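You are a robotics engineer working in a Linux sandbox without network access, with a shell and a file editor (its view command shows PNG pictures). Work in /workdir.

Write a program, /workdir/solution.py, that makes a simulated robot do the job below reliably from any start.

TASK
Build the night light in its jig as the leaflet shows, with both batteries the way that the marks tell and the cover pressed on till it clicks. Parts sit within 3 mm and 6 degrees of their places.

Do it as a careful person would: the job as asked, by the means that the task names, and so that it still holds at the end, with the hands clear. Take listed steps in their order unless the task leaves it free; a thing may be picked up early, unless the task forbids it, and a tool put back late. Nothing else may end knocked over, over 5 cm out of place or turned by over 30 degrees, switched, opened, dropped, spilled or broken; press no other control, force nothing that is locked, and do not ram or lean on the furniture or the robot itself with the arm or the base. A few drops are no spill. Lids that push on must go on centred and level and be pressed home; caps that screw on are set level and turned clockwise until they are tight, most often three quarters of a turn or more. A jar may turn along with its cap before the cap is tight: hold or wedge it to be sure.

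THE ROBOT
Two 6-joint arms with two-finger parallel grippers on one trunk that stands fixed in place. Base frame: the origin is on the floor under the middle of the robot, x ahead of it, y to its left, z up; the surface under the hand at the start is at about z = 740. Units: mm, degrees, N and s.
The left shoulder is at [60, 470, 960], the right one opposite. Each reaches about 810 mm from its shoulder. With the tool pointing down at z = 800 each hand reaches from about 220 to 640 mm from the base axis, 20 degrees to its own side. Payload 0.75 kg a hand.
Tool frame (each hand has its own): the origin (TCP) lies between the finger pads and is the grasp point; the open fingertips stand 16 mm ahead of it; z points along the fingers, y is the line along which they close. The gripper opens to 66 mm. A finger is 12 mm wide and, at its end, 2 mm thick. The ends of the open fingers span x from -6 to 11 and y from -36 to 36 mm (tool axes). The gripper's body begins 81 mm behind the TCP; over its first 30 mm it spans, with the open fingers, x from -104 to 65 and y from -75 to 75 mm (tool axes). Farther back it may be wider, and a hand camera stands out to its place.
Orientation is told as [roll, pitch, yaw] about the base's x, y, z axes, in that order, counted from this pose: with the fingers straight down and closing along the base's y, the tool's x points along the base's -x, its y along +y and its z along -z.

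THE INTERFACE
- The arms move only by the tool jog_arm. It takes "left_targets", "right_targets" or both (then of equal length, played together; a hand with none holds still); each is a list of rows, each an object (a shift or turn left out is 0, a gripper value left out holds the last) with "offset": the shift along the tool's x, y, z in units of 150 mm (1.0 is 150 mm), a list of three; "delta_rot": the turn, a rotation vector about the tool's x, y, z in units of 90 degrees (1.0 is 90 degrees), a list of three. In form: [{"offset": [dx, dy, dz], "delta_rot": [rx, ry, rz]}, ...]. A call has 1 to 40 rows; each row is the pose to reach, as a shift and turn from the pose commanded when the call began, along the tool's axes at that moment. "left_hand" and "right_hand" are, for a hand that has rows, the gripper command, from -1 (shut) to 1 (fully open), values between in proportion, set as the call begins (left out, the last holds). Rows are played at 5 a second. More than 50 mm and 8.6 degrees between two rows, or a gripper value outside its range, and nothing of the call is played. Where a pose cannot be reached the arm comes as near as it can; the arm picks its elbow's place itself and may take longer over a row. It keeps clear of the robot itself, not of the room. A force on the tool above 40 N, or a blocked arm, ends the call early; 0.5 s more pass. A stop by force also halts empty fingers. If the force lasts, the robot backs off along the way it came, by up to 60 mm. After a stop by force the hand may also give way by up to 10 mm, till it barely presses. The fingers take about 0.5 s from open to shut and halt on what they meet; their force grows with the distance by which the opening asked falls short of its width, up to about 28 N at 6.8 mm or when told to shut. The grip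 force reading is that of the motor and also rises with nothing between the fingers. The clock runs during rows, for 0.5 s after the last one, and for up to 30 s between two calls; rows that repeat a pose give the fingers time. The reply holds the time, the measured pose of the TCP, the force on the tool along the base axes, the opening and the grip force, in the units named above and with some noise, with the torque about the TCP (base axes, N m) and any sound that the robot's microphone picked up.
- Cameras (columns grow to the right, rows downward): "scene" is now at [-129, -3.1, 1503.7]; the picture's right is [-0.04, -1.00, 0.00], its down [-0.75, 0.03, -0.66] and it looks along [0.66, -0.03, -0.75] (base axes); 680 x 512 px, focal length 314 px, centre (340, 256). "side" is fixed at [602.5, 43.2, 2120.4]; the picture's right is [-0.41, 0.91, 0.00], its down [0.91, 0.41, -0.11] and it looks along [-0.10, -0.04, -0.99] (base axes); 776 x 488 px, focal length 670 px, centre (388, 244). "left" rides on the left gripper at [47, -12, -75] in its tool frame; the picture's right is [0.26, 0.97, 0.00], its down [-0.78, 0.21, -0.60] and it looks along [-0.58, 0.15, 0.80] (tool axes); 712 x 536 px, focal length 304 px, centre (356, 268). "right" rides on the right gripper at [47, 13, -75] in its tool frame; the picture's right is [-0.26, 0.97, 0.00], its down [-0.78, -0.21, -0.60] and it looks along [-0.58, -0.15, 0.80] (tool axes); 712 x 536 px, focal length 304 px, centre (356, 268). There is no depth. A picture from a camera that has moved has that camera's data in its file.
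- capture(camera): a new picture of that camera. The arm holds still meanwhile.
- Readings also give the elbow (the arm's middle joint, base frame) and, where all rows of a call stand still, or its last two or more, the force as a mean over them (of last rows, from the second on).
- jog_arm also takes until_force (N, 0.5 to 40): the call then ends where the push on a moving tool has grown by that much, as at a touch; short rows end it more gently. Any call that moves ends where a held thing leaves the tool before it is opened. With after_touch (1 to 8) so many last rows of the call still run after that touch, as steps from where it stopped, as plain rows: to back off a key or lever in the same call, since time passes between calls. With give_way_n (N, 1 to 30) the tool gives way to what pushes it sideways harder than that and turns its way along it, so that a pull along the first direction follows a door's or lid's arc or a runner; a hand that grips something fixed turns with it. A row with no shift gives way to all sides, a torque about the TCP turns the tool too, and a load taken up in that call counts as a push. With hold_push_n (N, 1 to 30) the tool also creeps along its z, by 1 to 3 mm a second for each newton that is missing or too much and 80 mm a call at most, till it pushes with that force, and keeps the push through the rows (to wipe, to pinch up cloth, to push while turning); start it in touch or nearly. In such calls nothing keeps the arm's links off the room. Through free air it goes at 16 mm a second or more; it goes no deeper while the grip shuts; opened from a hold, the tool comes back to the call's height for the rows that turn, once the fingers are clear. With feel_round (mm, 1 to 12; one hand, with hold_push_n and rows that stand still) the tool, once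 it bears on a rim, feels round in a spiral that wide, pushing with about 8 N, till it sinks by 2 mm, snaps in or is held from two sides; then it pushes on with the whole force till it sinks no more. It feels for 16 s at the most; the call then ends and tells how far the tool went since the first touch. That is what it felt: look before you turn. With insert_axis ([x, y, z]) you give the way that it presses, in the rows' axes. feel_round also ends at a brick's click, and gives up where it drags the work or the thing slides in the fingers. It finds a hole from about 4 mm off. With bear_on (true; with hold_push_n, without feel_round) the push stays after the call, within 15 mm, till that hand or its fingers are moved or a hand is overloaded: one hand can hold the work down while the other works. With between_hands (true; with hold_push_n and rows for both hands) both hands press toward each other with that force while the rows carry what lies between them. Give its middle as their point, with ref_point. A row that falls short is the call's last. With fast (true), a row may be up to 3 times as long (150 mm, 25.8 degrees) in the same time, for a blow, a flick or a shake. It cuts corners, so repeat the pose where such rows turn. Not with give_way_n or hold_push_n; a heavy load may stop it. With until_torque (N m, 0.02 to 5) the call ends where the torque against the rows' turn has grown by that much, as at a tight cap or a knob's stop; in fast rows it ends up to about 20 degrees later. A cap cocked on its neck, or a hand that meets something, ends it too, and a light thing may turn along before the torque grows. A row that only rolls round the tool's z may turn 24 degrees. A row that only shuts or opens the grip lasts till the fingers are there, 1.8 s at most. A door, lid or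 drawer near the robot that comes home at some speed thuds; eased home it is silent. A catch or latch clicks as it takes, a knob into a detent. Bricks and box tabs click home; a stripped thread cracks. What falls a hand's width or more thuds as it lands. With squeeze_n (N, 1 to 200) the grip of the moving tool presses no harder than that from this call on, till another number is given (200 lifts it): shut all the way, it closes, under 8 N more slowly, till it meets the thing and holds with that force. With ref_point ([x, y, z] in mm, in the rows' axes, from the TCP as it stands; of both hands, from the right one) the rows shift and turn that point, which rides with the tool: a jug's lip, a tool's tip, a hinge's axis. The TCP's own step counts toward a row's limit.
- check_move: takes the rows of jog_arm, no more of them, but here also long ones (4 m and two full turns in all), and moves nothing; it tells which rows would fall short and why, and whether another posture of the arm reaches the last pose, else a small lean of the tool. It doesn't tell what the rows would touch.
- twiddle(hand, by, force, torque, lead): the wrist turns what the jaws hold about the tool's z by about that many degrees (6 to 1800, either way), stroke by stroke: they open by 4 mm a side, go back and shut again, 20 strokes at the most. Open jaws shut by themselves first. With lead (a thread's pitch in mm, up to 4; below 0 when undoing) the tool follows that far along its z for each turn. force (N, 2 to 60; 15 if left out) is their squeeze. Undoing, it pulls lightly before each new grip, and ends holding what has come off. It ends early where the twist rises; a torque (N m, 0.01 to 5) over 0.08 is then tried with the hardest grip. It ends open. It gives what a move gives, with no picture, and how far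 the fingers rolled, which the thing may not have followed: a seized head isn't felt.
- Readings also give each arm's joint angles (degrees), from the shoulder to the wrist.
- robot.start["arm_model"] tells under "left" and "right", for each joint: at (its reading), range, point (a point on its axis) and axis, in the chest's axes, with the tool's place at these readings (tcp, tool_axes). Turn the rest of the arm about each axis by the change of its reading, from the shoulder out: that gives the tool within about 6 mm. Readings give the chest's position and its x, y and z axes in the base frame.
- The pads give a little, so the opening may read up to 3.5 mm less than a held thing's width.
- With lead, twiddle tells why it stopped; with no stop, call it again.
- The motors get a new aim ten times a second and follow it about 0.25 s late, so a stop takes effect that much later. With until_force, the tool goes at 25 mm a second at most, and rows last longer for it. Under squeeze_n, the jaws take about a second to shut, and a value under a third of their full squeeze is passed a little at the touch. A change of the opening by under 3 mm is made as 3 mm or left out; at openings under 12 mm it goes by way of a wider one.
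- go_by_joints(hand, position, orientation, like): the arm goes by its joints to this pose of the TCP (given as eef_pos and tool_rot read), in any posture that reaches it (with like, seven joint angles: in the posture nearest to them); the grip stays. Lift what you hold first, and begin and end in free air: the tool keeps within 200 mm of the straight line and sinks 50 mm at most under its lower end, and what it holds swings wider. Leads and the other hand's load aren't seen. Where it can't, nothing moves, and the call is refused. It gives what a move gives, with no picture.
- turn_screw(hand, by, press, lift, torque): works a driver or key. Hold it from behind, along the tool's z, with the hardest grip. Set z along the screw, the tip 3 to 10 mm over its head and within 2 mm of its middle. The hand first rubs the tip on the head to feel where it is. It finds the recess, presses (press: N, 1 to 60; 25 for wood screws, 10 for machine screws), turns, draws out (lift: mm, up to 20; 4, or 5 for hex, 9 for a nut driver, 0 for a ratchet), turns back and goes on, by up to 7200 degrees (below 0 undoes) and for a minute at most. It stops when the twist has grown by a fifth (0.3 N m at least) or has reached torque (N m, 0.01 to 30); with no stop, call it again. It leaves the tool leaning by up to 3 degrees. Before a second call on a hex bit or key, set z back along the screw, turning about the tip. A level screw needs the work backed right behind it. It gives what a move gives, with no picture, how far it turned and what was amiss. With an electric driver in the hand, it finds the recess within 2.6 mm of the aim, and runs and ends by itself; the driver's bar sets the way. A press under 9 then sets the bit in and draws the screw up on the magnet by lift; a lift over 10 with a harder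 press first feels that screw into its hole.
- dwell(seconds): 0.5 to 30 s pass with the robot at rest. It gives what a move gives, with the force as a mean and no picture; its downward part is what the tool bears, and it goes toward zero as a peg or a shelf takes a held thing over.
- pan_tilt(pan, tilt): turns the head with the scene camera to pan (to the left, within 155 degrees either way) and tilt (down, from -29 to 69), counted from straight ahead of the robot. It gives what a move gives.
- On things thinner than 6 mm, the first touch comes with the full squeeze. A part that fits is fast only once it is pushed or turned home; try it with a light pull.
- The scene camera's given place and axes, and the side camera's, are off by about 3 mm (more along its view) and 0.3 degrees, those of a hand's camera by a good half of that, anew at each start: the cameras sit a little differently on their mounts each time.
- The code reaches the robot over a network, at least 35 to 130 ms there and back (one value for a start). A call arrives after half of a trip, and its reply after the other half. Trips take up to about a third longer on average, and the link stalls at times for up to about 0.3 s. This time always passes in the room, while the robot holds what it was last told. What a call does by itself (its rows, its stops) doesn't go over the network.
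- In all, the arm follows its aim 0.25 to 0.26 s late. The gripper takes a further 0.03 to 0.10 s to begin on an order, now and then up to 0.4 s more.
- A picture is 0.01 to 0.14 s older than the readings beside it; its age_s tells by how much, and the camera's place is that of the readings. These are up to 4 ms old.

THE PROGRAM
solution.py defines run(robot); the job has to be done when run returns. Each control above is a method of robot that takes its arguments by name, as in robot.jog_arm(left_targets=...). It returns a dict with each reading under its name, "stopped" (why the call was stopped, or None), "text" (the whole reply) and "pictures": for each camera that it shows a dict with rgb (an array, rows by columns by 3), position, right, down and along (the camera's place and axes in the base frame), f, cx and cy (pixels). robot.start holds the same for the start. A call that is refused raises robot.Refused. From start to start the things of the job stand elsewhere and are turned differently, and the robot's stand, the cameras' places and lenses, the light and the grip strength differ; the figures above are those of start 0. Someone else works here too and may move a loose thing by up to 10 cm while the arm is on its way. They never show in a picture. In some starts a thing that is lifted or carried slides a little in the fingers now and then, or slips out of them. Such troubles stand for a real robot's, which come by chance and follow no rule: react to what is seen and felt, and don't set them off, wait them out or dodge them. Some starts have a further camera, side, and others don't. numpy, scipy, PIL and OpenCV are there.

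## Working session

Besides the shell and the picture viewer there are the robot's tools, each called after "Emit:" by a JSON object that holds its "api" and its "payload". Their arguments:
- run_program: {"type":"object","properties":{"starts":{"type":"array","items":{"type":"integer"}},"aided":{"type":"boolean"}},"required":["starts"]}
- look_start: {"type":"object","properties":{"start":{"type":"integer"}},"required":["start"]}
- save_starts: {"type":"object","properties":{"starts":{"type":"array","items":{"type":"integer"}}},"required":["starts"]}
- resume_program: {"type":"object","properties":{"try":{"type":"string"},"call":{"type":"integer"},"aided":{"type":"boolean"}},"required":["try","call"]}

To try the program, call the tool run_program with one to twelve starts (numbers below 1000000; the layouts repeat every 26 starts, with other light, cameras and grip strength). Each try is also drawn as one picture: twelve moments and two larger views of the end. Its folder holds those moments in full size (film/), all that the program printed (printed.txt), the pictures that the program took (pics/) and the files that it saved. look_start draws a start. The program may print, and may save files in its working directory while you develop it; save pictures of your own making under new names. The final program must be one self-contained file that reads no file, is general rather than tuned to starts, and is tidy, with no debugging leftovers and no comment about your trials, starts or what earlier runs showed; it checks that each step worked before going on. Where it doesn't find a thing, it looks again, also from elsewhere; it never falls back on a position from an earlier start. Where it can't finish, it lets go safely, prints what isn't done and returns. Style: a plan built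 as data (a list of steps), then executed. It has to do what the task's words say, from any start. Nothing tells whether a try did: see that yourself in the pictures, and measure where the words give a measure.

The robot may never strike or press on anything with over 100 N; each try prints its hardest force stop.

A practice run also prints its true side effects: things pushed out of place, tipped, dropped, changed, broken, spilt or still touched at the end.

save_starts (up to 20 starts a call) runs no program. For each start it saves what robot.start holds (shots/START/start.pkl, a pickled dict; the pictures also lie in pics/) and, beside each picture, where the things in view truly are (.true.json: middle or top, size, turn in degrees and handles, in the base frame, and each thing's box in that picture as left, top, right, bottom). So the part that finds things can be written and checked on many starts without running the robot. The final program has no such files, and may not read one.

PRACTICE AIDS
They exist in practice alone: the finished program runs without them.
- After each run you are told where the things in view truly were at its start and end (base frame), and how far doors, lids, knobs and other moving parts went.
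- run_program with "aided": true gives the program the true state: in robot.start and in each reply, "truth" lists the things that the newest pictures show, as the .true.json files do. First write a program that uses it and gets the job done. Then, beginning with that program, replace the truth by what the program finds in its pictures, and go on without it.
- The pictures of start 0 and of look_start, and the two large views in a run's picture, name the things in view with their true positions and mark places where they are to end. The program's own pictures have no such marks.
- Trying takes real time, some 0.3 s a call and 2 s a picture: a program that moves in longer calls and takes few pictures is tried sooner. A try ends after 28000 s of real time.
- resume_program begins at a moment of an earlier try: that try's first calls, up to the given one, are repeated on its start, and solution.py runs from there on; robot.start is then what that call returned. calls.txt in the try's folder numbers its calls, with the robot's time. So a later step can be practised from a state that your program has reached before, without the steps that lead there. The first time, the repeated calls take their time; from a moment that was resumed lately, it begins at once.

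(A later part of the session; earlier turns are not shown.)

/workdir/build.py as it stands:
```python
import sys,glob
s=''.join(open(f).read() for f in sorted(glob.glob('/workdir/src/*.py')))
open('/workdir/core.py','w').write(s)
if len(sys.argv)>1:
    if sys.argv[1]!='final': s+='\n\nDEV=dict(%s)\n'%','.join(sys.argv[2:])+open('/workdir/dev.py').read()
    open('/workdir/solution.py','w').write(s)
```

```bash
cd /workdir && sed -n 1,700p src/i_builder.py
```

```text
# ---------------------------------------------------------------- the job

SEATS = {**{name: ("jig", placed(bay, 0, 25)) for name, bay in zip(BATTERIES, BAYS)},
         "light bar": ("jig", placed(0, 0, 33)), "cover": ("jig", placed(0, 0, 13.8)),
         **{name: ("cover", placed(0, y, 42.4 - TAB_DEPTH)) for name, y in zip(PANES, (-12, 0, 12))}}
IN_SEAT = spread(0.5, 0.5, 0.3, 0.3, 0.2, 0.3)
LOOSE_PARTS = ("cover", "light bar") + BATTERIES
HEAD_POSES = ((0, 49), (18, 42), (-18, 42))
JIG_VIEWS = (((0.5, -0.6, -1), 260), ((0.7, -0.2, -0.9), 200), ((0.2, -0.5, -1), 170))
SCAN_SPOTS = ((400, 120), (400, 340), (640, 340), (640, 120))
FEELERS = [(0, 0)] * 3 + [(0, 0.6), (0, -0.6), (0.8, 0), (-0.8, 0), (0, 1.1), (0, -1.1), (0, 0)]
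ROUNDS = 24


class Builder:
    """The actions of the plan. Each does what is next for its aim, and returns True once it has checked that."""

    def __init__(self, robot):
        self.arms = Arms(robot)
        self.kinds, self.belief = make_kinds(), Belief(self.arms)
        self.eyes = Eyes(self.arms, self.belief, self.kinds)
        self.planner = Planner(self.eyes)
        self.hands = Hands(self.planner)
        self.seats, self.reds = dict(SEATS), np.zeros(len(BAYS))
        self.carry, self.last_side, self.clicked = None, "left", set()
        self.touches, self.nudges = Counter(), Counter()

    def carry_out(self, action, *details):
        """Repeats an action till it has worked; gives what went wrong last if it never does."""
        reason = "it would not stay in place"
        for _ in range(ROUNDS):
            try:
                self.steady()
                if action(self, *details):
                    return None
            except Trouble as trouble:
                reason = str(trouble)
                self.planner.shun(self.last_side)
        return reason

    def steady(self):
        """Takes up the arms again after a stop, and notices a part that has left the fingers."""
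        for side in SIDES:
            if self.arms[side].aim is None:
                self.arms.relax(side)
        self.eyes.update()
        if self.carry and not self.gripped(self.carry):
            name = self.carry.name
            self.release(None)
            self.belief.loosen(name, loose_doubt(name))

    # -------------------------------- getting ready

    def make_way(self):
        for side in sorted(SIDES, key=lambda side: -SIDES[side] * self.belief.pose(side)[1, 3]):
            self.arms.go(side, PARKED)
        return all(np.abs(self.arms[side].joints - PARKED).max() < 8 for side in SIDES)

    def survey(self, names):
        """Looks for things with the head camera, from several sides if need be."""
        for pan, tilt in HEAD_POSES:
            if missing := [name for name in names if name not in self.belief.local]:
                self.arms.call("pan_tilt", pan=pan, tilt=tilt)
                self.eyes.survey(missing)

    def take_stock(self):
        self.survey(FIXTURES + ("leaflet",) + LOOSE_PARTS)
        if any(name not in self.belief.local for name in FIXTURES):
            raise Trouble("the jig, the tray or the rack is not in sight")
        found = [name for name in BATTERIES if name in self.belief.local]
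        for name, pose in zip(found, sorted(map(self.belief.pose, found), key=lambda pose: -pose[1, 3])):
            self.belief.put(name, pose, loose_doubt(name))
        return True

    def study_jig(self, side):
        """Learns an arm's errors from pictures of its own fingers and of the jig, and reads the marks in the bays."""
        for gap in (44, 66):
            self.hands.grip(side, gap)
            self.eyes.track(self.eyes.capture(side), side, f"{side} hand")
        sightings = 0
        for towards, distance in JIG_VIEWS:
            if sightings < 2 or np.abs(self.reds).min() < 0.15:
                self.hands.watch(side, apply(self.belief.pose("jig"), 18 * Z), towards * np.array([1, SIDES[side], 1]), distance)
                if self.eyes.look(side, "jig"):
                    sightings += 1
                    self.reds += [self.eyes.redness(side, bay + MARK_REACH) - self.eyes.redness(side, bay - MARK_REACH)
                                  for bay in BAYS]
        self.hands.park(side)
        if sightings < 2 or np.abs(self.reds).min() < 0.15:
            raise Trouble("the jig and its marks could not be made out")
        for name, red in zip(BATTERIES, self.reds):
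            self.seats[name] = "jig", SEATS[name][1] @ swing(2, 0 if red > 0 else 180)
        return True

    # -------------------------------- finding a part

    def look_down(self, point, distance, lean=0.3):
        """Takes the camera of a near hand over a point; gives that hand."""
        side = self.last_side if abs(point[1]) < 60 else "left" if point[1] > 0 else "right"
        outward = unit((point - SHOULDER * [1, SIDES[side], 1]) * [1, 1, 0])
        self.hands.watch(side, point, lean * outward - Z, distance)
        return side

    def inspect(self, name):
        """Looks at a part from close by, and checks that its loose neighbours still lie where they did."""
        if name not in self.belief.local:
            return False
        if name in PANES:
            side = self.look_down(apply(self.belief.pose(name), 45 * Z), 190, 0.9)
            return self.eyes.look(side, "cover", name)
        side = self.look_down(self.belief.pose(name)[:3, 3], 180)
        seen = self.eyes.look(side, name)
        for other in LOOSE_PARTS:
            if other != name and other in self.belief.local and self.belief.parent[other] is None:
                pose = self.belief.pose(other)
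                if self.eyes.track(self.eyes.view, side, other) is False and not self.eyes.search(side, other):
                    self.belief.put(other, pose, loose_doubt(other))
        return seen or self.eyes.search(side, name) and self.eyes.look(side, name)

    def guesses(self, name):
        """Puts a missing part at one likely place after another: a pane in its slots, others where the cameras find them."""
        if name in PANES:
            for base, place in (("rack", self.eyes.slots[name]), self.seats[name]):
                self.belief.put(name, place, IN_SLOT, base)
                yield
            return
        self.eyes.forget(name)
        self.survey((name,))
        yield
        for place in self.eyes.spare_leads[name]:
            self.belief.put(name, place, loose_doubt(name))
            yield
        for sign, (x, y) in product(SIDES.values(), SCAN_SPOTS):
            side = self.look_down(np.array([x, sign * y, TABLE_TOP]), 300)
            self.eyes.look(side)
            self.eyes.search(side, name)
            yield

    def tell_ends(self, name):
        """Has each hand in turn look at a battery, till it is plain which end is the white one."""
        axis, _, _, point = self.belief.pose(name)[:3].T
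        for side in sorted(SIDES, key=lambda side: SIDES[side] * point[1]):
            if self.eyes.votes.get(name, 0) < 0.1:
                self.hands.watch(side, point, axis * np.sign(axis @ (point - SHOULDER * [1, SIDES[side], 1])) - 1.5 * Z, 200)
                self.eyes.look(side, name)

    def is_caught(self, name, goal):
        over, beside = self.misfit(name, goal)
        return over < self.kinds[name].caught and beside < self.kinds[name].astray

    def on_seat(self, name):
        return self.is_caught(name, self.target(*self.seats[name]))

    def locate(self, name):
        """Tells whether a part can be found. If it was set on its seat and isn't seen there at once, a closer look decides."""
        base = self.belief.parent[name] if name in self.belief.local else None
        if base and base == self.seats[name][0]:
            if self.look_both(base, name) and self.on_seat(name):
                return True
            self.belief.put(name, self.seats[name][1], loose_doubt(name) / 2, base)
        if self.inspect(name):
            return True
        self.withdraw()
        return any(self.inspect(name) for _ in self.guesses(name))

    def look_both(self, base, name):
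        """Tracks a part and what it is set on, first with the watching hand; tells whether either camera saw it."""
        return any([self.eyes.look(side, base, name) for side in (OTHER[self.last_side], self.last_side)])

    def target(self, base, place):
        return self.belief.pose(base) @ place

    def misfit(self, name, goal):
        """How far the worse end of a part lies over a pose, and how far beside it."""
        ends = np.outer((-1, 1), self.kinds[name].hull[-1].corners[:, 0].max() * X)
        here, there = apply(self.belief.pose(name), ends), apply(goal, ends)
        offsets = min([here - there, here - there[::-1]][:1 + self.kinds[name].two_ended], key=np.linalg.norm)
        return offsets[:, 2].max(), np.linalg.norm(offsets[:, :2], axis=1).max()

    # -------------------------------- handling a part

    def gripped(self, carry):
        widest = carry.width / (1 - carry.grip[2, 1] ** 2) + 2.5
        return carry.width - min(5, 0.7 * carry.width) < self.arms[carry.side].gap < widest

    def line_up(self, side, node, goal, rises, look):
        """Comes down toward a goal in stages, and looks before each."""
        for rise in rises:
            look()
            self.hands.come(side, node, raised(goal(), rise))
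            self.hands.trim(side, node, goal(), 0.7)

    def reach(self, side, name, grip, gap, rises):
        """Brings the fingers down to a pose on a part that lies still, and gives how far over it they stay.

        A pane shows only its edge from there, so its slot is watched.
        """
        hand, planned = f"{side} hand", self.belief.pose(name)

        def goal():
            return self.belief.pose(name) @ grip

        def look():
            if name in PANES:
                self.eyes.look(side, self.belief.parent[name])
            elif self.eyes.look(side, name) is False or max(apart(planned, self.belief.pose(name))) > 8:
                self.hands.rise(side, 25)
                raise Trouble(f"the {name} is not where it was")

        self.last_side = side
        self.hands.grip(side, gap)
        self.hands.travel(side, self.hands.posture_for(side, hand, raised(goal(), self.kinds[name].headroom)))
        self.line_up(side, hand, goal, rises, look)
        self.hands.come(side, hand, raised(goal(), 0.5), rises[-1] - 1)
        self.hands.sink(side, hand, goal())
        return self.hands.height(hand, goal())

    def pick(self, carry):
        name, side, headroom = carry.name, carry.side, self.kinds[carry.name].headroom
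        arrived = self.reach(side, name, carry.stance @ carry.grip, carry.opening, (headroom - 9, headroom - 9, 6)) < 3.2
        if arrived:
            self.hands.grip(side, 0)
        if not (arrived and self.gripped(carry)):
            self.hands.grip(side, carry.opening)
            self.hands.rise(side, headroom)
            self.belief.loosen(name, loose_doubt(name))
            raise Trouble(f"the fingers missed the {name}")
        self.carry, self.touches[name] = carry, 0
        self.eyes.take_hold(side, name)
        if name in PANES:
            self.ease(carry)
        self.lift(carry)

    def ease(self, carry):
        """Moves a pane that was tilted for the pick a third of the way back, so that it does not wedge in its slot."""
        back = (carry.source @ (carry.grip - carry.stance @ carry.grip))[:3, 3] / 3
        self.hands.slide(carry.side, carry.side, frame(back) @ self.hands.wished(carry.side, carry.side))

    def lift(self, carry):
        """Draws the part in the hand straight up. If it binds, the arm eases and tries again; if it sticks, it is let go."""
        top = raised(self.belief.pose(carry.name), self.kinds[carry.name].headroom)
        for _ in range(2):
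            try:
                return self.hands.rise(carry.side, -self.hands.height(carry.name, top))
            except Trouble:
                self.steady()
                if not self.carry:
                    raise
        self.release(None)
        raise Trouble(f"the {carry.name} sticks")

    def release(self, parent):
        """Opens the fingers and draws them off, backward if one is under the part; that is then taken to rest on the parent."""
        name, side = self.carry.name, self.carry.side
        self.hands.grip(side, release_gap(max(self.carry.width, self.arms[side].gap)))
        self.eyes.let_go(name, parent)
        self.carry = None
        if abs(self.belief.pose(side)[2, 1]) > 0.7:
            self.hands.slide(side, side, self.hands.wished(side, side) @ frame(-30 * Z))
        self.hands.rise(side, self.kinds[name].headroom)

    def bring(self):
        """Carries the part in the hand over its place; gives the stance in which it is to be put there."""
        name, side, target = self.carry.name, self.carry.side, self.target(self.carry.base, self.carry.place)
        put = self.planner.put(self.carry, target)
        if not put:
            raise Trouble(f"the {name} can't be put down as it is held")
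        above, backs = raised(target @ put[1], self.kinds[name].headroom), np.linspace(0, self.kinds[name].standoff, 5)
        postures = np.array([self.hands.posture_for(side, name, above @ frame(back * Y)) for back in backs])
        self.hands.travel(side, postures[np.argmin(self.planner.strain(side, postures, LEEWAY) - backs / 2)])
        self.belief.loosen(name, pad_doubt(self.belief.local[name], SLID) / 4)
        return put[1]

    def lay_down(self):
        name, side, goal = self.carry.name, self.carry.side, self.carry.place @ self.bring()
        self.eyes.look(side, name)
        goal[:2, 3] += np.clip(self.belief.pose(name)[:2, 3] - goal[:2, 3], -12, 12)
        self.hands.come(side, name, raised(goal, 2), 14)
        self.hands.sink(side, name, raised(goal, -8))
        self.release(None)

    def insert(self):
        """Sets the part in the hand lightly on its place, again and again till the guides have it, and lets it go."""
        name, side, base = self.carry.name, self.carry.side, self.carry.base
        kind, stance, clicks = self.kinds[name], self.bring(), self.arms.clicks

        def goal():
            return self.target(base, self.carry.place) @ stance

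        def look():
            if not self.look_both(base, name) and base != "rack":
                self.belief.loosen(name, pad_doubt(self.belief.local[name], SLID))
                raise Trouble(f"the {name} can't be seen in the hand")

        avoid = [shape for rise in (0, kind.headroom) for shape in
                 self.planner.arm_as_obstacle(side, self.hands.posture_for(side, name, raised(goal(), rise)))]
        self.hands.watch(OTHER[side], goal()[:3, 3] + kind.entry * Z, kind.sight * np.array([1, SIDES[side], 1]), 200, avoid)
        if self.misfit(name, goal())[1] > 30:
            stance = self.bring()
        self.line_up(side, name, goal, (kind.headroom - 9, kind.entry + 7), look)
        look()
        for x, y in FEELERS:
            aim = goal() @ frame((x, y, 0))
            self.hands.come(side, name, raised(aim, kind.entry - 3))
            self.hands.sink(side, name, aim)
            if self.arms.clicks > clicks:
                break
            self.hands.trim(side, name, aim, 0.4)
            self.belief.loosen(f"{side} hand", HAND_PLAY)
            self.belief.loosen(name, pad_doubt(self.belief.local[name], PINCHED) / 2)
            look()
            if self.is_caught(name, goal()):
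                break
        else:
            raise Trouble(f"the {name} does not go into its place")
        if kind.forces and (self.arms.clicks > clicks or self.arms.push_till_click(side, kind.forces[0])):
            self.clicked.add(name)
        self.release(base)

    def set_aside(self):
        """Gives the part in the hand another place to go to: a pane's slot in the rack, or a free part of the table."""
        carry = self.carry
        if carry.name in PANES:
            carry.base, carry.place = self.seats[carry.name] if carry.base == "rack" else ("rack", self.eyes.slots[carry.name])
        else:
            carry.base, carry.place = None, self.planner.nearest_rest(carry)

    def deliver(self):
        """Puts the part in the hand where it is bound. After a setback it is lifted clear, and after two set aside."""
        carry = self.carry
        try:
            self.insert() if carry.base else self.lay_down()
        except Trouble:
            self.steady()
            if self.carry:
                over, beside = self.misfit(carry.name, self.target(carry.base, carry.place))
                if beside < 30 and over < self.kinds[carry.name].headroom:
                    self.hands.rise(carry.side, self.kinds[carry.name].headroom - over)
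                carry.setbacks += 1
                if carry.setbacks % 2 == 0:
                    self.set_aside()
            raise

    def press(self, name):
        """Presses a part home with the fingertips."""
        self.touches[name] += 1
        if touch := self.planner.touch(name, self.last_side):
            side, grip, gap = touch
            clicks = self.arms.clicks
            self.reach(side, name, grip, gap, (16, 8))
            if self.arms.clicks > clicks or self.arms.push_till_click(side, self.kinds[name].forces[1]):
                self.clicked.add(name)
            self.hands.rise(side, self.kinds[name].headroom)
            self.belief.loosen(name, 4 * LET_GO)

    def lean(self, name):
        """Which way a pane, which has some play in its slot, is out of plumb: 1 to the front, -1 to the back, or 0."""
        base, place = self.seats[name]
        self.belief.put(name, place, IN_SLOT, base)
        seen = self.eyes.look(OTHER[self.last_side], base, name) or self.inspect(name)
        roll = to_twist(inv(place) @ self.belief.local[name])[3]
        return np.sign(roll) if seen and abs(roll) > 1.5 else 0

    def stand_up(self, name, lean):
        """Lets a pane come to rest with its top loosely between the fingers, each time a little farther against its lean."""
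        base, place = self.seats[name]
        self.touches[name] += 1
        self.nudges[name] += 0.7 * lean
        self.belief.put(name, place @ frame(self.nudges[name] * Y), IN_SLOT, base)
        if touch := self.planner.touch(name, self.last_side):
            side, grip, gap = touch
            self.reach(side, name, grip, gap, (24, 16, 8))
            self.hands.grip(side, 7)
            self.arms.call("dwell", seconds=2)
            self.hands.grip(side, gap)
            self.hands.rise(side, self.kinds[name].headroom)
        self.belief.put(name, place, IN_SLOT, base)

    def choose_carry(self, name):
        """The next carry for a part, or for another one that lies in its way. A pane's lean in the rack yields to the fingers."""
        if self.belief.parent[name] == "rack":
            self.belief.put(name, self.eyes.slots[name], IN_SLOT, "rack")
        elif name not in PANES:
            self.belief.hang(name, None, NUDGED)
        if carry := self.planner.first_carry(name, self.target(*self.seats[name])):
            if carry.place is None:
                carry.base, carry.place = self.seats[name]
            return carry
        for other in LOOSE_PARTS:
            if other in self.belief.local and other not in (name, *self.eyes.fixed) and self.planner.in_the_way(name, other):
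                if carry := self.locate(other) and self.planner.relay(other, self.target(*self.seats[other])):
                    return carry
        self.eyes.forget(name)
        raise Trouble(f"neither hand can take the {name} to its seat")

    def turn_up(self, name):
        """Looks whether a missing part has fallen over, and takes it up to tip it."""
        for missed, fallen in zip((name, *FALLEN.get(name, ())), FALLEN.get(name, ())):
            self.eyes.forget(missed)
            if self.locate(fallen):
                if not (carry := self.planner.clear_off(fallen)):
                    raise Trouble(f"neither hand can turn the {name} over")
                return self.pick(carry)
        raise Trouble(f"the {name} is nowhere to be seen")

    def seat(self, name):
        """Takes a part one stage nearer to its seat. It is there once it has clicked or is seen there."""
        kind, (base, place) = self.kinds[name], self.seats[name]
        if self.carry:
            self.deliver()
            return False
        if name not in self.clicked | self.eyes.fixed:
            for fallen in FALLEN.get(name, ()):
                self.eyes.forget(fallen)
            if not self.locate(name):
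                self.turn_up(name)
                return False
            if kind.forces and self.on_seat(name) and self.touches[name] < 2:
                self.press(name)
                return False
            if not self.on_seat(name) or self.misfit(name, self.target(base, place))[0] > (1.5 if kind.forces else 3):
                if name in BATTERIES:
                    self.tell_ends(name)
                self.pick(self.choose_carry(name))
                return False
            if name in PANES and self.touches[name] < 12 and (lean := self.lean(name)):
                self.stand_up(name, lean)
                return False
        self.belief.put(name, place, IN_SLOT if name in PANES else IN_SEAT, base)
        self.eyes.fixed.add(name)
        return True

    def make_room(self, name, behind):
        """If a pane has come to lean, takes the one behind it back to the rack, so that both are fitted anew."""
        slot = self.eyes.slots[behind]
        if self.carry:
            self.deliver()
            return False
        if self.belief.parent[behind] == "rack" or not self.lean(name):
            return True
        self.eyes.fixed -= {name, behind}
        if carry := self.planner.carry(behind, self.belief.pose(behind), self.target("rack", slot)):
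            self.pick(replace(carry, base="rack", place=slot))
        return not carry

    # -------------------------------- ending

    def put_away(self):
        if self.carry:
            if self.carry.base not in (None, "rack"):
                self.set_aside()
            self.deliver()
        return not self.carry

    def let_down(self):
        """Lowers what is still in the hand till something bears it, and lets it go."""
        if self.carry:
            pose = self.belief.pose(self.carry.name)
            self.hands.sink(self.carry.side, self.carry.name, raised(pose, TABLE_TOP - pose[2, 3]))
            self.release(None)
        return True

    def withdraw(self):
        for side in (OTHER[self.last_side], self.last_side):
            self.hands.park(side)
        return True


PLAN = [("move the arms out of the head camera's view", Builder.make_way),
        ("find the things on the table", Builder.take_stock),
        ("study the jig with the left hand", Builder.study_jig, "left"),
        ("study the jig with the right hand", Builder.study_jig, "right"),
        *[(f"fit the {name}", Builder.seat, name) for name in SEATS],
        ("check that the mountain pane still stands upright", Builder.make_room, *PANES[1:]),
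        *[(f"make sure of the {name}", Builder.seat, name) for name in PANES[1:]],
        ("take the hands clear", Builder.withdraw)]
RETREAT = [Builder.put_away, Builder.let_down, Builder.withdraw]


def run(robot):
    builder = Builder(robot)
    for index, (_, action, *details) in enumerate(PLAN):
        if reason := builder.carry_out(action, *details):
            for last_action in RETREAT:
                builder.carry_out(last_action)
            print(f"Stopped because {reason}. Not done: " + "; ".join(step[0] for step in PLAN[index:]))
            return
    print("The night light is built.")
```

```bash
cd /workdir && python build.py dev && tail -n 130 solution.py | head -n 140
```

```text
    for index, (_, action, *details) in enumerate(PLAN):
        if reason := builder.carry_out(action, *details):
            for last_action in RETREAT:
                builder.carry_out(last_action)
            print(f"Stopped because {reason}. Not done: " + "; ".join(step[0] for step in PLAN[index:]))
            return
    print("The night light is built.")


DEV=dict()
import pickle,time,copy,traceback,os
np.set_printoptions(precision=1,suppress=True,linewidth=220)
G=dict(n=0,looks=[],truth=None,calls=[],b=None,pic=0,fits=[])
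class Spy:
    def __init__(s,r): s.r=r;s.start=r.start;s.Refused=r.Refused
    def __getattr__(s,k):
        f=getattr(s.r,k)
        def g(**kw):
            o=f(**kw);G['n']+=1
            if o.get('truth'): G['truth']=o['truth']
            if k=='capture': p=o['pictures'][kw['camera']];G['picture']=dict(p,rgb=cv2.imencode('.png',p['rgb'])[1]);G['pic']+=1
            else: G['calls'].append((G['n'],k,{a:b for a,b in kw.items() if 'targets' not in a},{a:b for a,b in o.items() if a!='pictures'}));G['reply']=o
            if o.get('stopped') or o.get('heard') or 'short' in o['text'] or DEV.get('text'):
                print('   !#%d'%G['n'],k,kw.get('hold_push_n',''),' '.join(l for l in o['text'].split('\n') if not l.startswith(('left','right','t:','chest','head')))[:300])
            return o
        return g
def snap(b):
    return dict(belief=copy.deepcopy(b.belief),arms=copy.deepcopy(b.arms.arms),whites=dict(b.eyes.whites),mounts=dict(b.eyes.mounts),
                eyes=copy.deepcopy({k:v for k,v in b.eyes.__dict__.items() if k not in('arms','kinds','belief','view')}),
                extra=copy.deepcopy({k:(v.__dict__ if isinstance(v,Carry) else v) for k,v in b.__dict__.items() if k not in('arms','kinds','belief','eyes','planner','hands')}),step=G.get('step'))
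def true_of(name,pose):
    best=None
    for t in G['truth'] or []:
        if t['name'].split()[-1]==name.split()[-1] and ('pane' not in name or t['name']==name) or (name=='jig' and 'chassis' in t['name']):
            c=apply(pose,[0,0,{'cover':21.2,'light bar':3.5,'meadow pane':30,'mountain pane':49,'sun pane':68,'jig':24}.get(name,0)]);d=c-t['centre']
            if best is None or np.linalg.norm(d)<np.linalg.norm(best[0]): best=d,(heading(pose)-t['yaw']+90)%180-90
    return '' if best is None else 'vs truth %s %.1f'%(np.round(best[0],1),best[1])
def wrap(cls,name,after=None,before=None):
    if not hasattr(cls,name): return
    f=getattr(cls,name)
    def g(self,*a,**k):
        x=before(self,*a,**k) if before else None
        r=f(self,*a,**k)
        if after: after(self,r,x,*a,**k)
        return r
    g.__name__=name
    setattr(cls,name,g)
def on_capture(s,view,x,side):
    G['looks'].append(dict(n=G['n'],side=side,pic=G['picture'],before=snap(G['b']),truth=G['truth'],tracked=[]))
    print(' look %d (#%d) %s'%(len(G['looks'])-1,G['n'],side))
def pre_track(s,view,side,name,*a): G['fits']=[];return s.belief.relative(side+' camera',name)
def on_track(s,r,x,view,side,name,*a,**k):
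    G['looks'][-1]['after']=snap(G['b'])
    if r is None: return
    G['looks'][-1]['tracked'].append(name)
    if name in s.fixed and r and len(G['fits'])==1 and not DEV.get('all'): return
    print('    %s%d %s %s %s moved %s'%('~' if r and len(G['fits'])==1 else '?',len(G['looks'])-1,name,r,' / '.join('%.2f of %.0f s%.1f'%(f.share,f.expected,f.surprise) for f in G['fits']),np.round(to_twist(inv(x)@s.belief.relative(side+' camera',name)),1)),true_of(name,s.belief.pose(name)) if name in s.kinds else '')
def on_survey(s,r,x,names,*a):
    G['looks'].append(dict(n=G['n'],side='scene',pic=G['picture'],before=x,after=snap(G['b']),truth=G['truth'],tracked=list(names)))
    print(' survey %d (#%d)'%(len(G['looks'])-1,G['n']),'; '.join('%s %s'%(n[:6],'%.0f %.0f %.0f'%(*s.belief.pose(n)[:2,3],heading(s.belief.pose(n))) if n in s.belief.local else 'MISSING') for n in names))
wrap(Eyes,'capture',on_capture)
wrap(Eyes,'fit',lambda s,r,*a,**k:G['fits'].append(r))
wrap(Eyes,'track',on_track,pre_track)
wrap(Eyes,'survey',on_survey,lambda *a:snap(G['b']))
wrap(Eyes,'search',lambda s,r,x,side,name,*a:print('   search',len(G['looks'])-1,name,r,s.belief.pose(name)[:3,3] if r else ''))
wrap(Eyes,'whiter_end',lambda s,r,x,view,side,name:print('    ~whiter %.2f'%r) if r>0.1 else print('    ?whiter %.2f look %d'%(r,len(G['looks'])-1)))
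wrap(Eyes,'take_hold',lambda s,r,x,side,name,*a:print('   gap',s.arms[side].gap,'F',G['reply'][side+'_finger_force'],'off plan',to_twist(s.belief.local[name]@G['b'].carry.grip)))
wrap(Hands,'trim',lambda s,r,x,side,node,goal,share:print('   %s'%('peck' if share<0.5 else '~trim'),to_twist(inv(goal)@s.belief.pose(node))))
wrap(Hands,'travel',lambda s,r,x,side,posture,*a:print('   ~travel #%d'%G['n'],side,np.round(s.belief.pose(side)[:3,3]),'q',np.round(posture)))
def on_misfit(s,r,x,name,goal):
    P=s.belief.pose(name);d=to_twist(inv(goal)@P)
    if abs(d[5])>90: d=to_twist(inv(goal)@P@swing(2,180))
    if r[1]<30: print('   misfit %d over %.1f beside %.1f'%(len(G['looks'])-1,*r),d,true_of(name,P))
wrap(Builder,'misfit',on_misfit)
def tell(c):
    if c is None: return 'NONE'
    g=c.grip;tip=apply(g,[3,0,16])
    return '%s %s w%.0f/%.0f cost %.1f along %.0f z %.0f lean %.0f cam %s roll %.0f %s'%(c.name,c.side,c.width,c.opening,c.cost,tip[0],tip[2],np.degrees(np.arctan2(g[0,2]+g[1,2],-g[2,2])),'up' if g[2,0]>=0 else 'down',np.degrees(np.arcsin(c.stance[2,1]))+np.degrees(np.arcsin(abs(g[2,1]))),'' if c.base else 'REST %s %.0f'%(c.place[:2,3],heading(c.place)))
wrap(Builder,'choose_carry',lambda s,r,x,name,*a:print('   plan',tell(r),'(%.0f s)'%(time.time()-x)),lambda *a:time.time())
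wrap(Planner,'clear_off',lambda s,r,x,name,*a:print('   plan',tell(r),'(%.0f s)'%(time.time()-x)),lambda *a:time.time())
wrap(Arms,'push_till_click',lambda s,r,x,side,forces:print('   pushed',forces,r,'moved',tool_at(side,s[side].joints)[:3,3]-x),lambda s,side,*a:tool_at(side,s[side].joints)[:3,3])
wrap(Builder,'lean',lambda s,r,x,name:print('   leans' if r else '   ~leans',np.round(to_twist(inv(s.seats[name][1])@s.belief.local[name]),1)))
for _n in ('stand_up','pick','insert','lay_down','release','press','locate','set_aside'):
    wrap(Builder,_n,None,lambda s,*a,_n=_n,**k:print(' -',_n,'#%d'%G['n']))
def on_step(s,action,*details):
    G['step']=next((i for i,p in enumerate(PLAN) if p[1:]==(action,*details) and i>G.get('step',-1)),len(PLAN));print('==',G['step'],action.__name__,*details,'#%d'%G['n'])
wrap(Builder,'carry_out',None,on_step)
_init=Builder.__init__
def init(s,robot): G['b']=s;_init(s,robot)
Builder.__init__=init
_Trouble_init=Trouble.__init__
def trouble(s,*a): print('   TROUBLE #%d'%G['n'],*a);_Trouble_init(s,*a)
Trouble.__init__=trouble
if DEV.get('until'): del PLAN[DEV['until']:]
if DEV.get('skip'): PLAN[:]=[p for i,p in enumerate(PLAN) if i not in DEV['skip']]
if DEV.get('rounds'): ROUNDS=DEV['rounds']
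if DEV.get('patch'): exec(open('/workdir/exp.py').read(),globals());globals()[DEV['patch']]()
_run=run
def resumed(robot):
    global Builder
    name,index=DEV['resume']
    l=pickle.load(open('/workdir/runs/%s/log.pkl'%name,'rb'))['looks'][index];st=l.get('after') or l['before']
    G['n']=l['n'];read=Arm.read;Arm.read=lambda s,r:setattr(s,'joints',PARKED)
    b=Builder(robot);Arm.read=read
    for s,d in st['arms'].items(): b.arms[s].__dict__.update(d)
    b.belief.__dict__=st['belief'];b.eyes.__dict__.update(st['eyes']);b.__dict__.update(st['extra'])
    if b.carry: b.carry=Carry(**b.carry)
    b.touches=st['extra'].get('presses',b.touches)
    print('resumed at call',G['n'])
    if DEV.get('exp'):
        exec(open('/workdir/exp.py').read(),globals());globals()[DEV['exp']](b)
    else:
        del PLAN[:DEV.get('step',st['step'])];Builder=lambda r:b;_run(robot)
def run(robot):
    import builtins
    global print
    out=open('dev.txt','w',buffering=1)
    def print(*a):
        builtins.print(*a,file=out)
        if str(a[0]).startswith(('Stopped','The night','Traceback','calls')): builtins.print(str(a[0])[-300:],*a[1:])
    t0=time.time()
    try: (resumed if 'resume' in DEV else _run)(Spy(robot))
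    except Exception: print(traceback.format_exc())
    finally:
        b=G['b']
        print('calls',G['n'],'pictures',G['pic'],'real %.0f cpu %.0f'%(time.time()-t0,time.process_time()),'MB',__import__('resource').getrusage(0).ru_maxrss//1000)
        for l in G['looks']:
            for k in('before','after'):
                if k in l: l[k]=dict(l[k],belief=l[k]['belief'].__dict__,arms={a:v.__dict__ for a,v in l[k]['arms'].items()})
        pickle.dump({k:G.get(k) for k in('looks','calls')},open('log.pkl','wb'))
```

```bash
cd /workdir && cat src/g_planner.py src/h_hands.py
```

```text
# ---------------------------------------------------------------- planning

LEANS = np.arange(-72, 73, 6)
BERTH, TIGHT, LEEWAY = 18.0, -0.5, 0.25
LIFTS = sorted(product([(0, 0)] + list(product((7, 14, 24), (0, 1))), repeat=2),
               key=lambda pair: sum(angle * (1 + 0.3 * fold) for angle, fold in pair))
REST_PLACES = [(x, y, yaw) for x in (340, 400) for y in range(-180, 181, 60) for yaw in range(-90, 90, 30)]
RELAY_COST = 5.0
FREE_SIGHT = unit(np.array([-0.27, 0.0, 1.0]))


@dataclass
class Carry:
    """One pick and put: the tool's pose on the part, the fingers' gap before and in the hold, and the pick's stance.

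    The part comes from the pose source and is bound for the pose place on the thing base (None: the table).
    """
    name: str
    cost: float
    side: str
    grip: np.ndarray
    opening: float
    width: float
    stance: np.ndarray
    source: np.ndarray
    base: str = None
    place: np.ndarray = None
    setbacks: int = 0


@dataclass
class Leg:
    """One end of a carry: for each stance and grip the tool's pose and its cost.

    For each grip, the fingers have to miss the obstacles while open to the gap, and the others once shut to the width.
    """
    tools: np.ndarray
    costs: np.ndarray
    gaps: np.ndarray
    widths: np.ndarray
    obstacles: list
    others: list
    berth: float
    leeway: float


def grips_of(holds, margins=((0, 0),), slants=()):
    """Tool poses in the part's frame, with their openings, widths and costs. Both fingertips reach down to the hold."""
    grips = []
    rolls = [(swing(0, angle), np.sin(np.radians(abs(angle))), cost) for angle, cost in either_way(slants)]
    for lean, flip in product(LEANS, (0, 180)):
        tool = swing(1, lean) @ frame(axes=TOOL_DOWN) @ swing(2, flip) @ frame((-3, 0, -12))
        tool = raised(tool, -apply(tool, [(-2, 0, 16), (8, 0, 16)])[:, 2].min())
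        awkward = (lean / 45) ** 2 + max(-tool[2, 0], 0) * 2.5
        for (x, y, z, yaw, width, cost), (roll, sine, slant_cost) in product(holds, rolls):
            pose = placed(x, y, z - sine * width / 2, yaw) @ roll @ tool
            grips += [(pose, width + margin, width, awkward + cost + slant_cost + extra) for margin, extra in margins]
    return [np.array(column) for column in zip(*grips)]


def release_gap(width):
    return np.clip(width + 7, 13, 66)


class Planner:
    """Chooses grips, viewpoints and routes. Postures here are true ones: readings plus their errors."""

    def __init__(self, eyes):
        self.eyes, self.arms, self.belief, self.kinds = eyes, eyes.arms, eyes.belief, eyes.kinds
        self.grips = {name: grips_of(kind.holds, kind.margins, kind.slants) for name, kind in self.kinds.items() if kind.holds}
        self.gripper, self.shunned = gripper_points(), {side: [] for side in SIDES}
        self.skins = {name: skin(self.kinds[name].hull, 8) for name in self.grips}

    def posture(self, side):
        return self.arms[side].joints + self.belief.local[side]

    def strain(self, side, postures, leeway=0.0):
        return strain(postures - self.belief.local[side], leeway)

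    def shun(self, side):
        """Makes postures like an arm's present one dearer, so that a fresh try goes another way."""
        self.shunned[side].append(wrist_of(self.belief.pose(side)))

    def held(self, side):
        return next((name for name in self.eyes.known() if self.belief.parent[name] == f"{side} hand"), None)

    def obstacles(self, without=()):
        names = [name for name in self.eyes.known()
                 if name not in without and name not in (self.held("left"), self.held("right"))]
        return [(ROOM, np.eye(4))] + [(self.kinds[name].hull, self.belief.pose(name)) for name in names]

    def arm_as_obstacle(self, side, posture=None):
        frames, part = links(side, self.posture(side) if posture is None else posture), self.held(side)
        shapes = [(finger_solids(round(self.arms[side].gap)) + GRIPPER_BODY, frames[6]),
                  ([box(0, 0, 80, 90, -30, FOREARM + 40, "finger")], frames[2])]
        return shapes + ([(self.kinds[part].hull, frames[6] @ self.belief.local[part])] if part else [])

    def clearance(self, side, postures, gap, obstacles, load=None, far=30.0):
        """The least room that the arm, and the points of a load on it, have in each posture, up to far."""
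        points, shifts, radii = self.gripper
        if load is not None:
            points, shifts, radii = np.vstack([points, load]), np.vstack([shifts, 0 * load]), np.r_[radii, 0 * load[:, 0]]
        points = points + np.reshape(gap, (-1, 1, 1)) * shifts
        frames = links(side, np.atleast_2d(postures))
        forearm = np.linspace(frames[2][:, :3, 3], frames[3][:, :3, 3], 9, axis=1)
        hand = points @ np.swapaxes(frames[6][:, :3, :3], 1, 2) + frames[6][:, None, :3, 3]
        room = np.full(len(hand), float(far))
        for points, radii in ((hand, radii), (forearm, np.full(9, 48.0))):
            (xs, ys, zs), reach = np.moveaxis(points, -1, 0).copy(), radii.max() + far
            for solids, pose in obstacles:
                corners = apply(pose, np.vstack([solid.corners for solid in solids]))
                low, high = corners.min(0) - reach, corners.max(0) + reach
                rows, columns = np.nonzero((zs < high[2]) & (zs > low[2]) & (xs < high[0]) & (xs > low[0])
                                           & (ys < high[1]) & (ys > low[1]))
                if len(rows):
                    local = apply(inv(pose), points[rows, columns])
                    np.minimum.at(room, rows, np.min([solid.clearance(local) for solid in solids], 0) - radii[columns])
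        return room

    def route(self, side, goal, gap):
        """Postures from here to the goal that keep clear of everything, or None."""
        start, part = self.posture(side), self.held(side)
        load = apply(self.belief.local[part], self.skins[part]) if part else None
        other_arm = self.arm_as_obstacle(OTHER[side])
        obstacles = self.obstacles() + other_arm
        ends = self.clearance(side, [start, goal], gap, obstacles, load)
        if ends[1] < 0 or self.clearance(side, goal, gap, other_arm, load)[0] < BERTH:
            return None
        for lifts in LIFTS:
            tops = [end + angle * np.array([0, -1 - 0.6 * fold, 1.3 * fold, 0, 0.3 * fold, 0])
                    for end, (angle, fold) in zip((start, goal), lifts)]
            stops = [start, *tops, goal]
            way = np.vstack([between(side, a, b, 24) for a, b in zip(stops, stops[1:]) if np.any(a != b)] or [[goal]])
            tools = tool_at(side, np.vstack([start, way]))
            gone = np.cumsum([sum(apart(a, b) * np.array([1, 2])) for a, b in zip(tools, tools[1:])])
            wanted = np.minimum(BERTH, np.minimum(ends[0] + 0.15 * gone, ends[1] + 0.15 * (gone[-1] - gone)) - 2)
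            if np.all(self.clearance(side, way, gap, obstacles, load) >= wanted):
                return way
        return None

    def crowding(self, side, leg, stances, grips, rise):
        """The cost of coming down by rise onto each of these choices of a leg, and of shutting the fingers there."""
        tools, room, least = leg.tools[stances, grips], np.full(len(grips), 60.0), TIGHT - 6 * leg.leeway
        checks = [(lift, leg.gaps, leg.obstacles, 0) for lift in np.unique(np.linspace(0, rise, 3))]
        for lift, gaps, obstacles, slack in checks + [(0, leg.widths, leg.others, 0.5)] * (rise > 0):
            free = np.flatnonzero(room >= least)
            for batch in (free[first:first + 200] for first in range(0, len(free), 200)):
                postures = joints_for(side, raised(tools[batch], lift))
                found = self.clearance(side, postures, gaps[grips[batch]], obstacles, far=leg.berth)
                room[batch] = np.minimum(room[batch], found + slack)
        return np.where(room < least, np.inf, 4.5 * np.maximum(1 - room / leg.berth, 0) ** 2)

    def leg(self, side, name, pose, stances, grips, gaps, widths, others, own=(), leeway=0.0):
        kind, (turns, costs) = self.kinds[name], stances
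        tools = pose @ turns[:, None] @ grips
        strains = [[self.strain(side, joints_for(side, raised(row, rise)), leeway) for row in tools] for rise in (0, kind.headroom)]
        dislike = sum(5 * np.exp(-np.sum((wrist_of(tools) - wrist)[..., :2] ** 2, -1) / 30 ** 2) for wrist in self.shunned[side])
        costs = costs[:, None] + np.maximum(*strains) + dislike
        return Leg(tools, costs, gaps, widths, others + list(own), others, kind.berth, leeway)

    def cheapest(self, side, name, legs, grip_costs, limit=np.inf):
        """The cost, the best grip and a stance for each leg, or None.

        Crowding is slow to reckon and so is added only where it may change the choice.
        """
        checked = [np.zeros(leg.costs.shape, bool) for leg in legs]
        while True:
            totals = grip_costs + sum(leg.costs.min(0) for leg in legs)
            grips = np.argsort(totals)[:40]
            grips = grips[totals[grips] < limit]
            if not len(grips):
                return None
            stances = [np.argmin(leg.costs[:, grips], 0) for leg in legs]
            waiting = [~done[stance, grips] for done, stance in zip(checked, stances)]
            if not any(wait[0] for wait in waiting):
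                return totals[grips[0]], grips[0], [stance[0] for stance in stances]
            for leg, done, stance, wait in zip(legs, checked, stances, waiting):
                chosen = stance[wait], grips[wait]
                leg.costs[chosen] += self.crowding(side, leg, *chosen, self.kinds[name].headroom)
                done[chosen] = True

    def carry(self, name, source, target, limit=np.inf, without=()):
        """The best way for one hand to take a part from one pose to another."""
        kind, (grips, openings, widths, costs) = self.kinds[name], self.grips[name]
        others, best = self.obstacles((name, *without)), None
        for side in SIDES:
            legs = [self.leg(side, name, source, kind.picks, grips, openings, widths, others, [(kind.hull, source)]),
                    self.leg(side, name, target, kind.puts, grips, release_gap(widths), widths, others)]
            found = self.cheapest(side, name, legs, costs, best.cost if best else limit)
            if found:
                cost, grip, (stance, _) = found
                best = Carry(name, cost, side, grips[grip], openings[grip], widths[grip], kind.picks[0][stance], source)
        return best

    def rests(self, name):
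        """Poses on free parts of the table, near the robot."""
        kind, others = self.kinds[name], self.obstacles((name,))[1:]
        for (x, y, yaw), end in product(REST_PLACES, (0,) if kind.two_ended else (0, 180)):
            rest = placed(x, y, TABLE_TOP - kind.hull[0].corners[:, 2].min(), yaw + end)
            points = apply(rest, self.skins[name])
            if points[:, 0].min() > 280 and all(solid.clearance(apply(inv(pose), points)).min() > 30
                                                for solids, pose in others for solid in solids):
                yield rest

    def relay(self, name, target, limit=np.inf):
        """The first of two carries to the target, by way of a place on the table."""
        kind, (grips, openings, widths, costs), others = self.kinds[name], self.grips[name], self.obstacles((name,))
        source, rests, hopes, best = self.belief.pose(name), list(self.rests(name)), 0, None
        for pose, turns, gaps in ((source, kind.picks, openings), (target, kind.puts, release_gap(widths))):
            cheapest = np.full(len(rests), np.inf)
            for side in SIDES:
                leg = self.leg(side, name, pose, turns, grips, gaps, widths, others)
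                totals = costs + leg.costs.min(0)
                usable = np.argsort(totals)[:min(3000, np.isfinite(totals).sum())]
                totals = totals[usable] + np.minimum(self.crowding(side, leg, leg.costs.argmin(0)[usable], usable, 0), 30)
                cheapest = np.minimum(cheapest, [np.min(totals + self.strain(side, joints_for(side, rest @ grips[usable])),
                                                        initial=np.inf) for rest in rests])
            hopes += cheapest
        for hope, rest in sorted(zip(hopes, rests), key=itemgetter(0))[:8]:
            first = self.carry(name, source, rest, limit) if hope < limit else None
            second = first and self.carry(name, rest, target, limit - first.cost)
            if second:
                best, first.place, limit = first, rest, first.cost + second.cost - 1
        return best

    def first_carry(self, name, target):
        """The carry to make now: to the target, or to a place on the table from which that goes better."""
        direct = self.carry(name, self.belief.pose(name), target)
        limit = (direct.cost if direct else np.inf) - RELAY_COST
        return direct if name in PANES or limit < 3 else self.relay(name, target, limit) or direct

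    def clear_off(self, name):
        """The best carry of a part to any free place on the table."""
        best = None
        for rest in self.rests(name):
            if carry := self.carry(name, self.belief.pose(name), rest, best.cost - 0.5 if best else np.inf):
                best, carry.place = carry, rest
        return best

    def in_the_way(self, name, other):
        """Whether a part can't be taken anywhere as things are, but could without the other one."""
        source = self.belief.pose(name)
        return not self.carry(name, source, source) and bool(self.carry(name, source, source, without=(other,)))

    def put(self, carry, target):
        """The cost and the stance with which the part in the hand gets best to a target, or None."""
        name, puts, widths = carry.name, self.kinds[carry.name].puts, np.array([carry.width])
        leg = self.leg(carry.side, name, target, puts, inv(self.belief.local[name])[None], release_gap(widths), widths,
                       self.obstacles(), leeway=LEEWAY)
        found = self.cheapest(carry.side, name, [leg], np.zeros(1))
        return found and (found[0], puts[0][found[2][0]])

    def nearest_rest(self, carry):
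        """A free place on the table for the part in the hand, or else the one that it came from."""
        here = self.belief.pose(carry.name)
        rests = sorted(self.rests(carry.name), key=lambda rest: np.dot(apart(here, rest), [1, 2]))
        offers = [(put[0], rest) for rest in rests[:60] if (put := self.put(carry, rest))]
        return min(offers, key=itemgetter(0))[1] if offers else carry.source

    def touch(self, name, near):
        """A hand, its pose on a seated part and its gap for touching that, or None; the near hand is preferred."""
        kind, offers = self.kinds[name], []
        grips, gaps, _, costs = grips_of(kind.touches)
        for side in SIDES:
            leg = self.leg(side, name, self.belief.pose(name), kind.tilts, grips, gaps, gaps, self.obstacles((name,)))
            if found := self.cheapest(side, name, [leg], costs + 2 * (side != near)):
                cost, grip, (stance,) = found
                offers.append((cost, side, kind.tilts[0][stance] @ grips[grip], gaps[grip]))
        return min(offers, key=itemgetter(0))[1:] if offers else None

    def viewpoint(self, side, point, towards, distance, obstacles):
        """A posture whose camera looks at a point from about this distance, about in this direction."""
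        mount = self.belief.local[f"{side} camera"][:3, 3]
        azimuth, lean, twist, farther = np.array(list(product(
            range(0, 360, 30), range(0, 81, 16), range(0, 360, 20), (1, 1.2, 1.5, 1.9)))).T
        tools = swing(2, azimuth) @ swing(1, lean) @ swing(2, twist) @ frame(axes=TOOL_DOWN)
        sights = tools[:, :3, :3] @ FREE_SIGHT
        tools[:, :3, 3] = point - distance * farther[:, None] * sights - tools[:, :3, :3] @ mount
        postures = joints_for(side, tools)
        costs = 12 * np.sum((sights - unit(towards)) ** 2, 1) + 6 * (farther - 1) + self.strain(side, postures)
        costs += np.abs(postures - self.posture(side)).max(1) / 60
        best = [index for index in np.argsort(costs)[:600] if np.isfinite(costs[index])]
        for first in range(0, len(best), 40):
            batch = postures[best[first:first + 40]]
            clear = self.clearance(side, batch, 66, obstacles) > BERTH + 6
            if clear.any():
                return batch[np.argmax(clear)]
        return None


# ---------------------------------------------------------------- moving

def line(start, end, pace):
    """Poses from start (left out) to end, at most pace mm or pace / 3 degrees apart."""
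    twist = to_twist(inv(start) @ end)
    shares = np.linspace(0, 1, int(np.abs(twist * [1, 1, 1, 3, 3, 3]).max() / pace) + 2)[1:]
    return [start @ from_twist(share * twist) for share in shares]


class Hands:
    """Moves the hands, and what they hold, to poses in the belief. A node is any frame that rides on an arm."""

    def __init__(self, planner):
        self.planner, self.eyes, self.arms, self.belief = planner, planner.eyes, planner.arms, planner.belief

    def posture_for(self, side, node, pose):
        """The true posture that brings a node to a pose."""
        return joints_for(side, pose @ self.belief.relative(node, side))

    def wished(self, side, node):
        """Where a node was last sent."""
        arm = self.arms[side]
        return tool_at(side, arm.sent - arm.trim + self.belief.local[side]) @ self.belief.relative(side, node)

    def height(self, node, goal):
        return self.belief.pose(node)[2, 3] - goal[2, 3]

    def follow(self, side, postures, calm=0):
        self.arms.follow(side, postures - self.belief.local[side], calm)
        self.eyes.update()

    def grip(self, side, gap):
        if gap == 0 or abs(self.arms[side].gap - gap) > 1.5:
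            self.arms.grip(side, gap)
            self.eyes.update()

    def travel(self, side, posture, alone=False):
        """Goes through free air; if there is no way, it first rises and then sends the other arm off."""
        remedies = [lambda: self.rise(side, 30)] + [lambda: self.park(OTHER[side], True)] * (not alone)
        while (way := self.planner.route(side, posture, self.arms[side].gap)) is None:
            if not remedies:
                raise Trouble(f"the {side} arm has no free way")
            remedies.pop()()
        self.arms[side].trim = np.zeros(6)
        self.follow(side, way)

    def park(self, side, alone=False):
        if np.abs(self.arms[side].joints - PARKED).max() > 8:
            self.travel(side, PARKED, alone)

    def watch(self, side, point, towards, distance, avoid=()):
        """Takes an empty hand to where its camera looks at a point, if there is such a place, and opens it wide."""
        posture = self.planner.viewpoint(side, point, towards, distance, self.planner.obstacles() + list(avoid))
        if posture is not None:
            self.travel(side, posture)
            self.grip(side, 66)

    def slide(self, side, node, goal, pace=4.0):
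        self.follow(side, self.posture_for(side, node, np.array(line(self.wished(side, node), goal, pace))))

    def rise(self, side, height):
        start = self.wished(side, side)
        poses = line(start, raised(start, height / 3), 3) + line(raised(start, height / 3), raised(start, height), 8)
        self.follow(side, self.posture_for(side, side, np.array(poses)))

    def come(self, side, node, goal, drop=9.0):
        """Comes straight down onto a pose from drop above it; so the joints' friction always acts the same way."""
        start, top = self.wished(side, node), raised(goal, drop)
        if apart(start, goal)[1] > 15 or self.planner.strain(side, self.posture_for(side, node, goal), 1.4 * LEEWAY) > 60:
            raise Trouble(f"the {side} arm can't get there from where it stands")
        lifted, descent = raised(start, max(top[2, 3] - start[2, 3], 0)), line(top, goal, 2.3)
        poses = line(start, lifted, 5) + line(lifted, top, 5) + [top] + descent
        self.follow(side, self.posture_for(side, node, np.array(poses)), len(descent))

    def trim(self, side, node, goal, share):
        """Takes up a share of how far a node lies beside a pose, for the next moves."""
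        arm, level = self.arms[side], raised(goal, self.height(node, goal))
        trim = arm.trim + share * (self.posture_for(side, node, level) - self.planner.posture(side))
        arm.trim = trim / max(np.abs(trim).max() / 1.5, 1)

    def sink(self, side, node, goal):
        """Lowers a node till it is at a pose, or till something holds it up."""
        lag = 0.0
        while (height := self.height(node, goal)) > 0.7 and lag < 5:
            step = np.clip(height + 0.5, 2, 4)
            self.slide(side, node, raised(self.wished(side, node), -step), 2.3)
            gain = height - self.height(node, goal)
            lag = lag + step - gain if gain < step / 2 else 0.0
```

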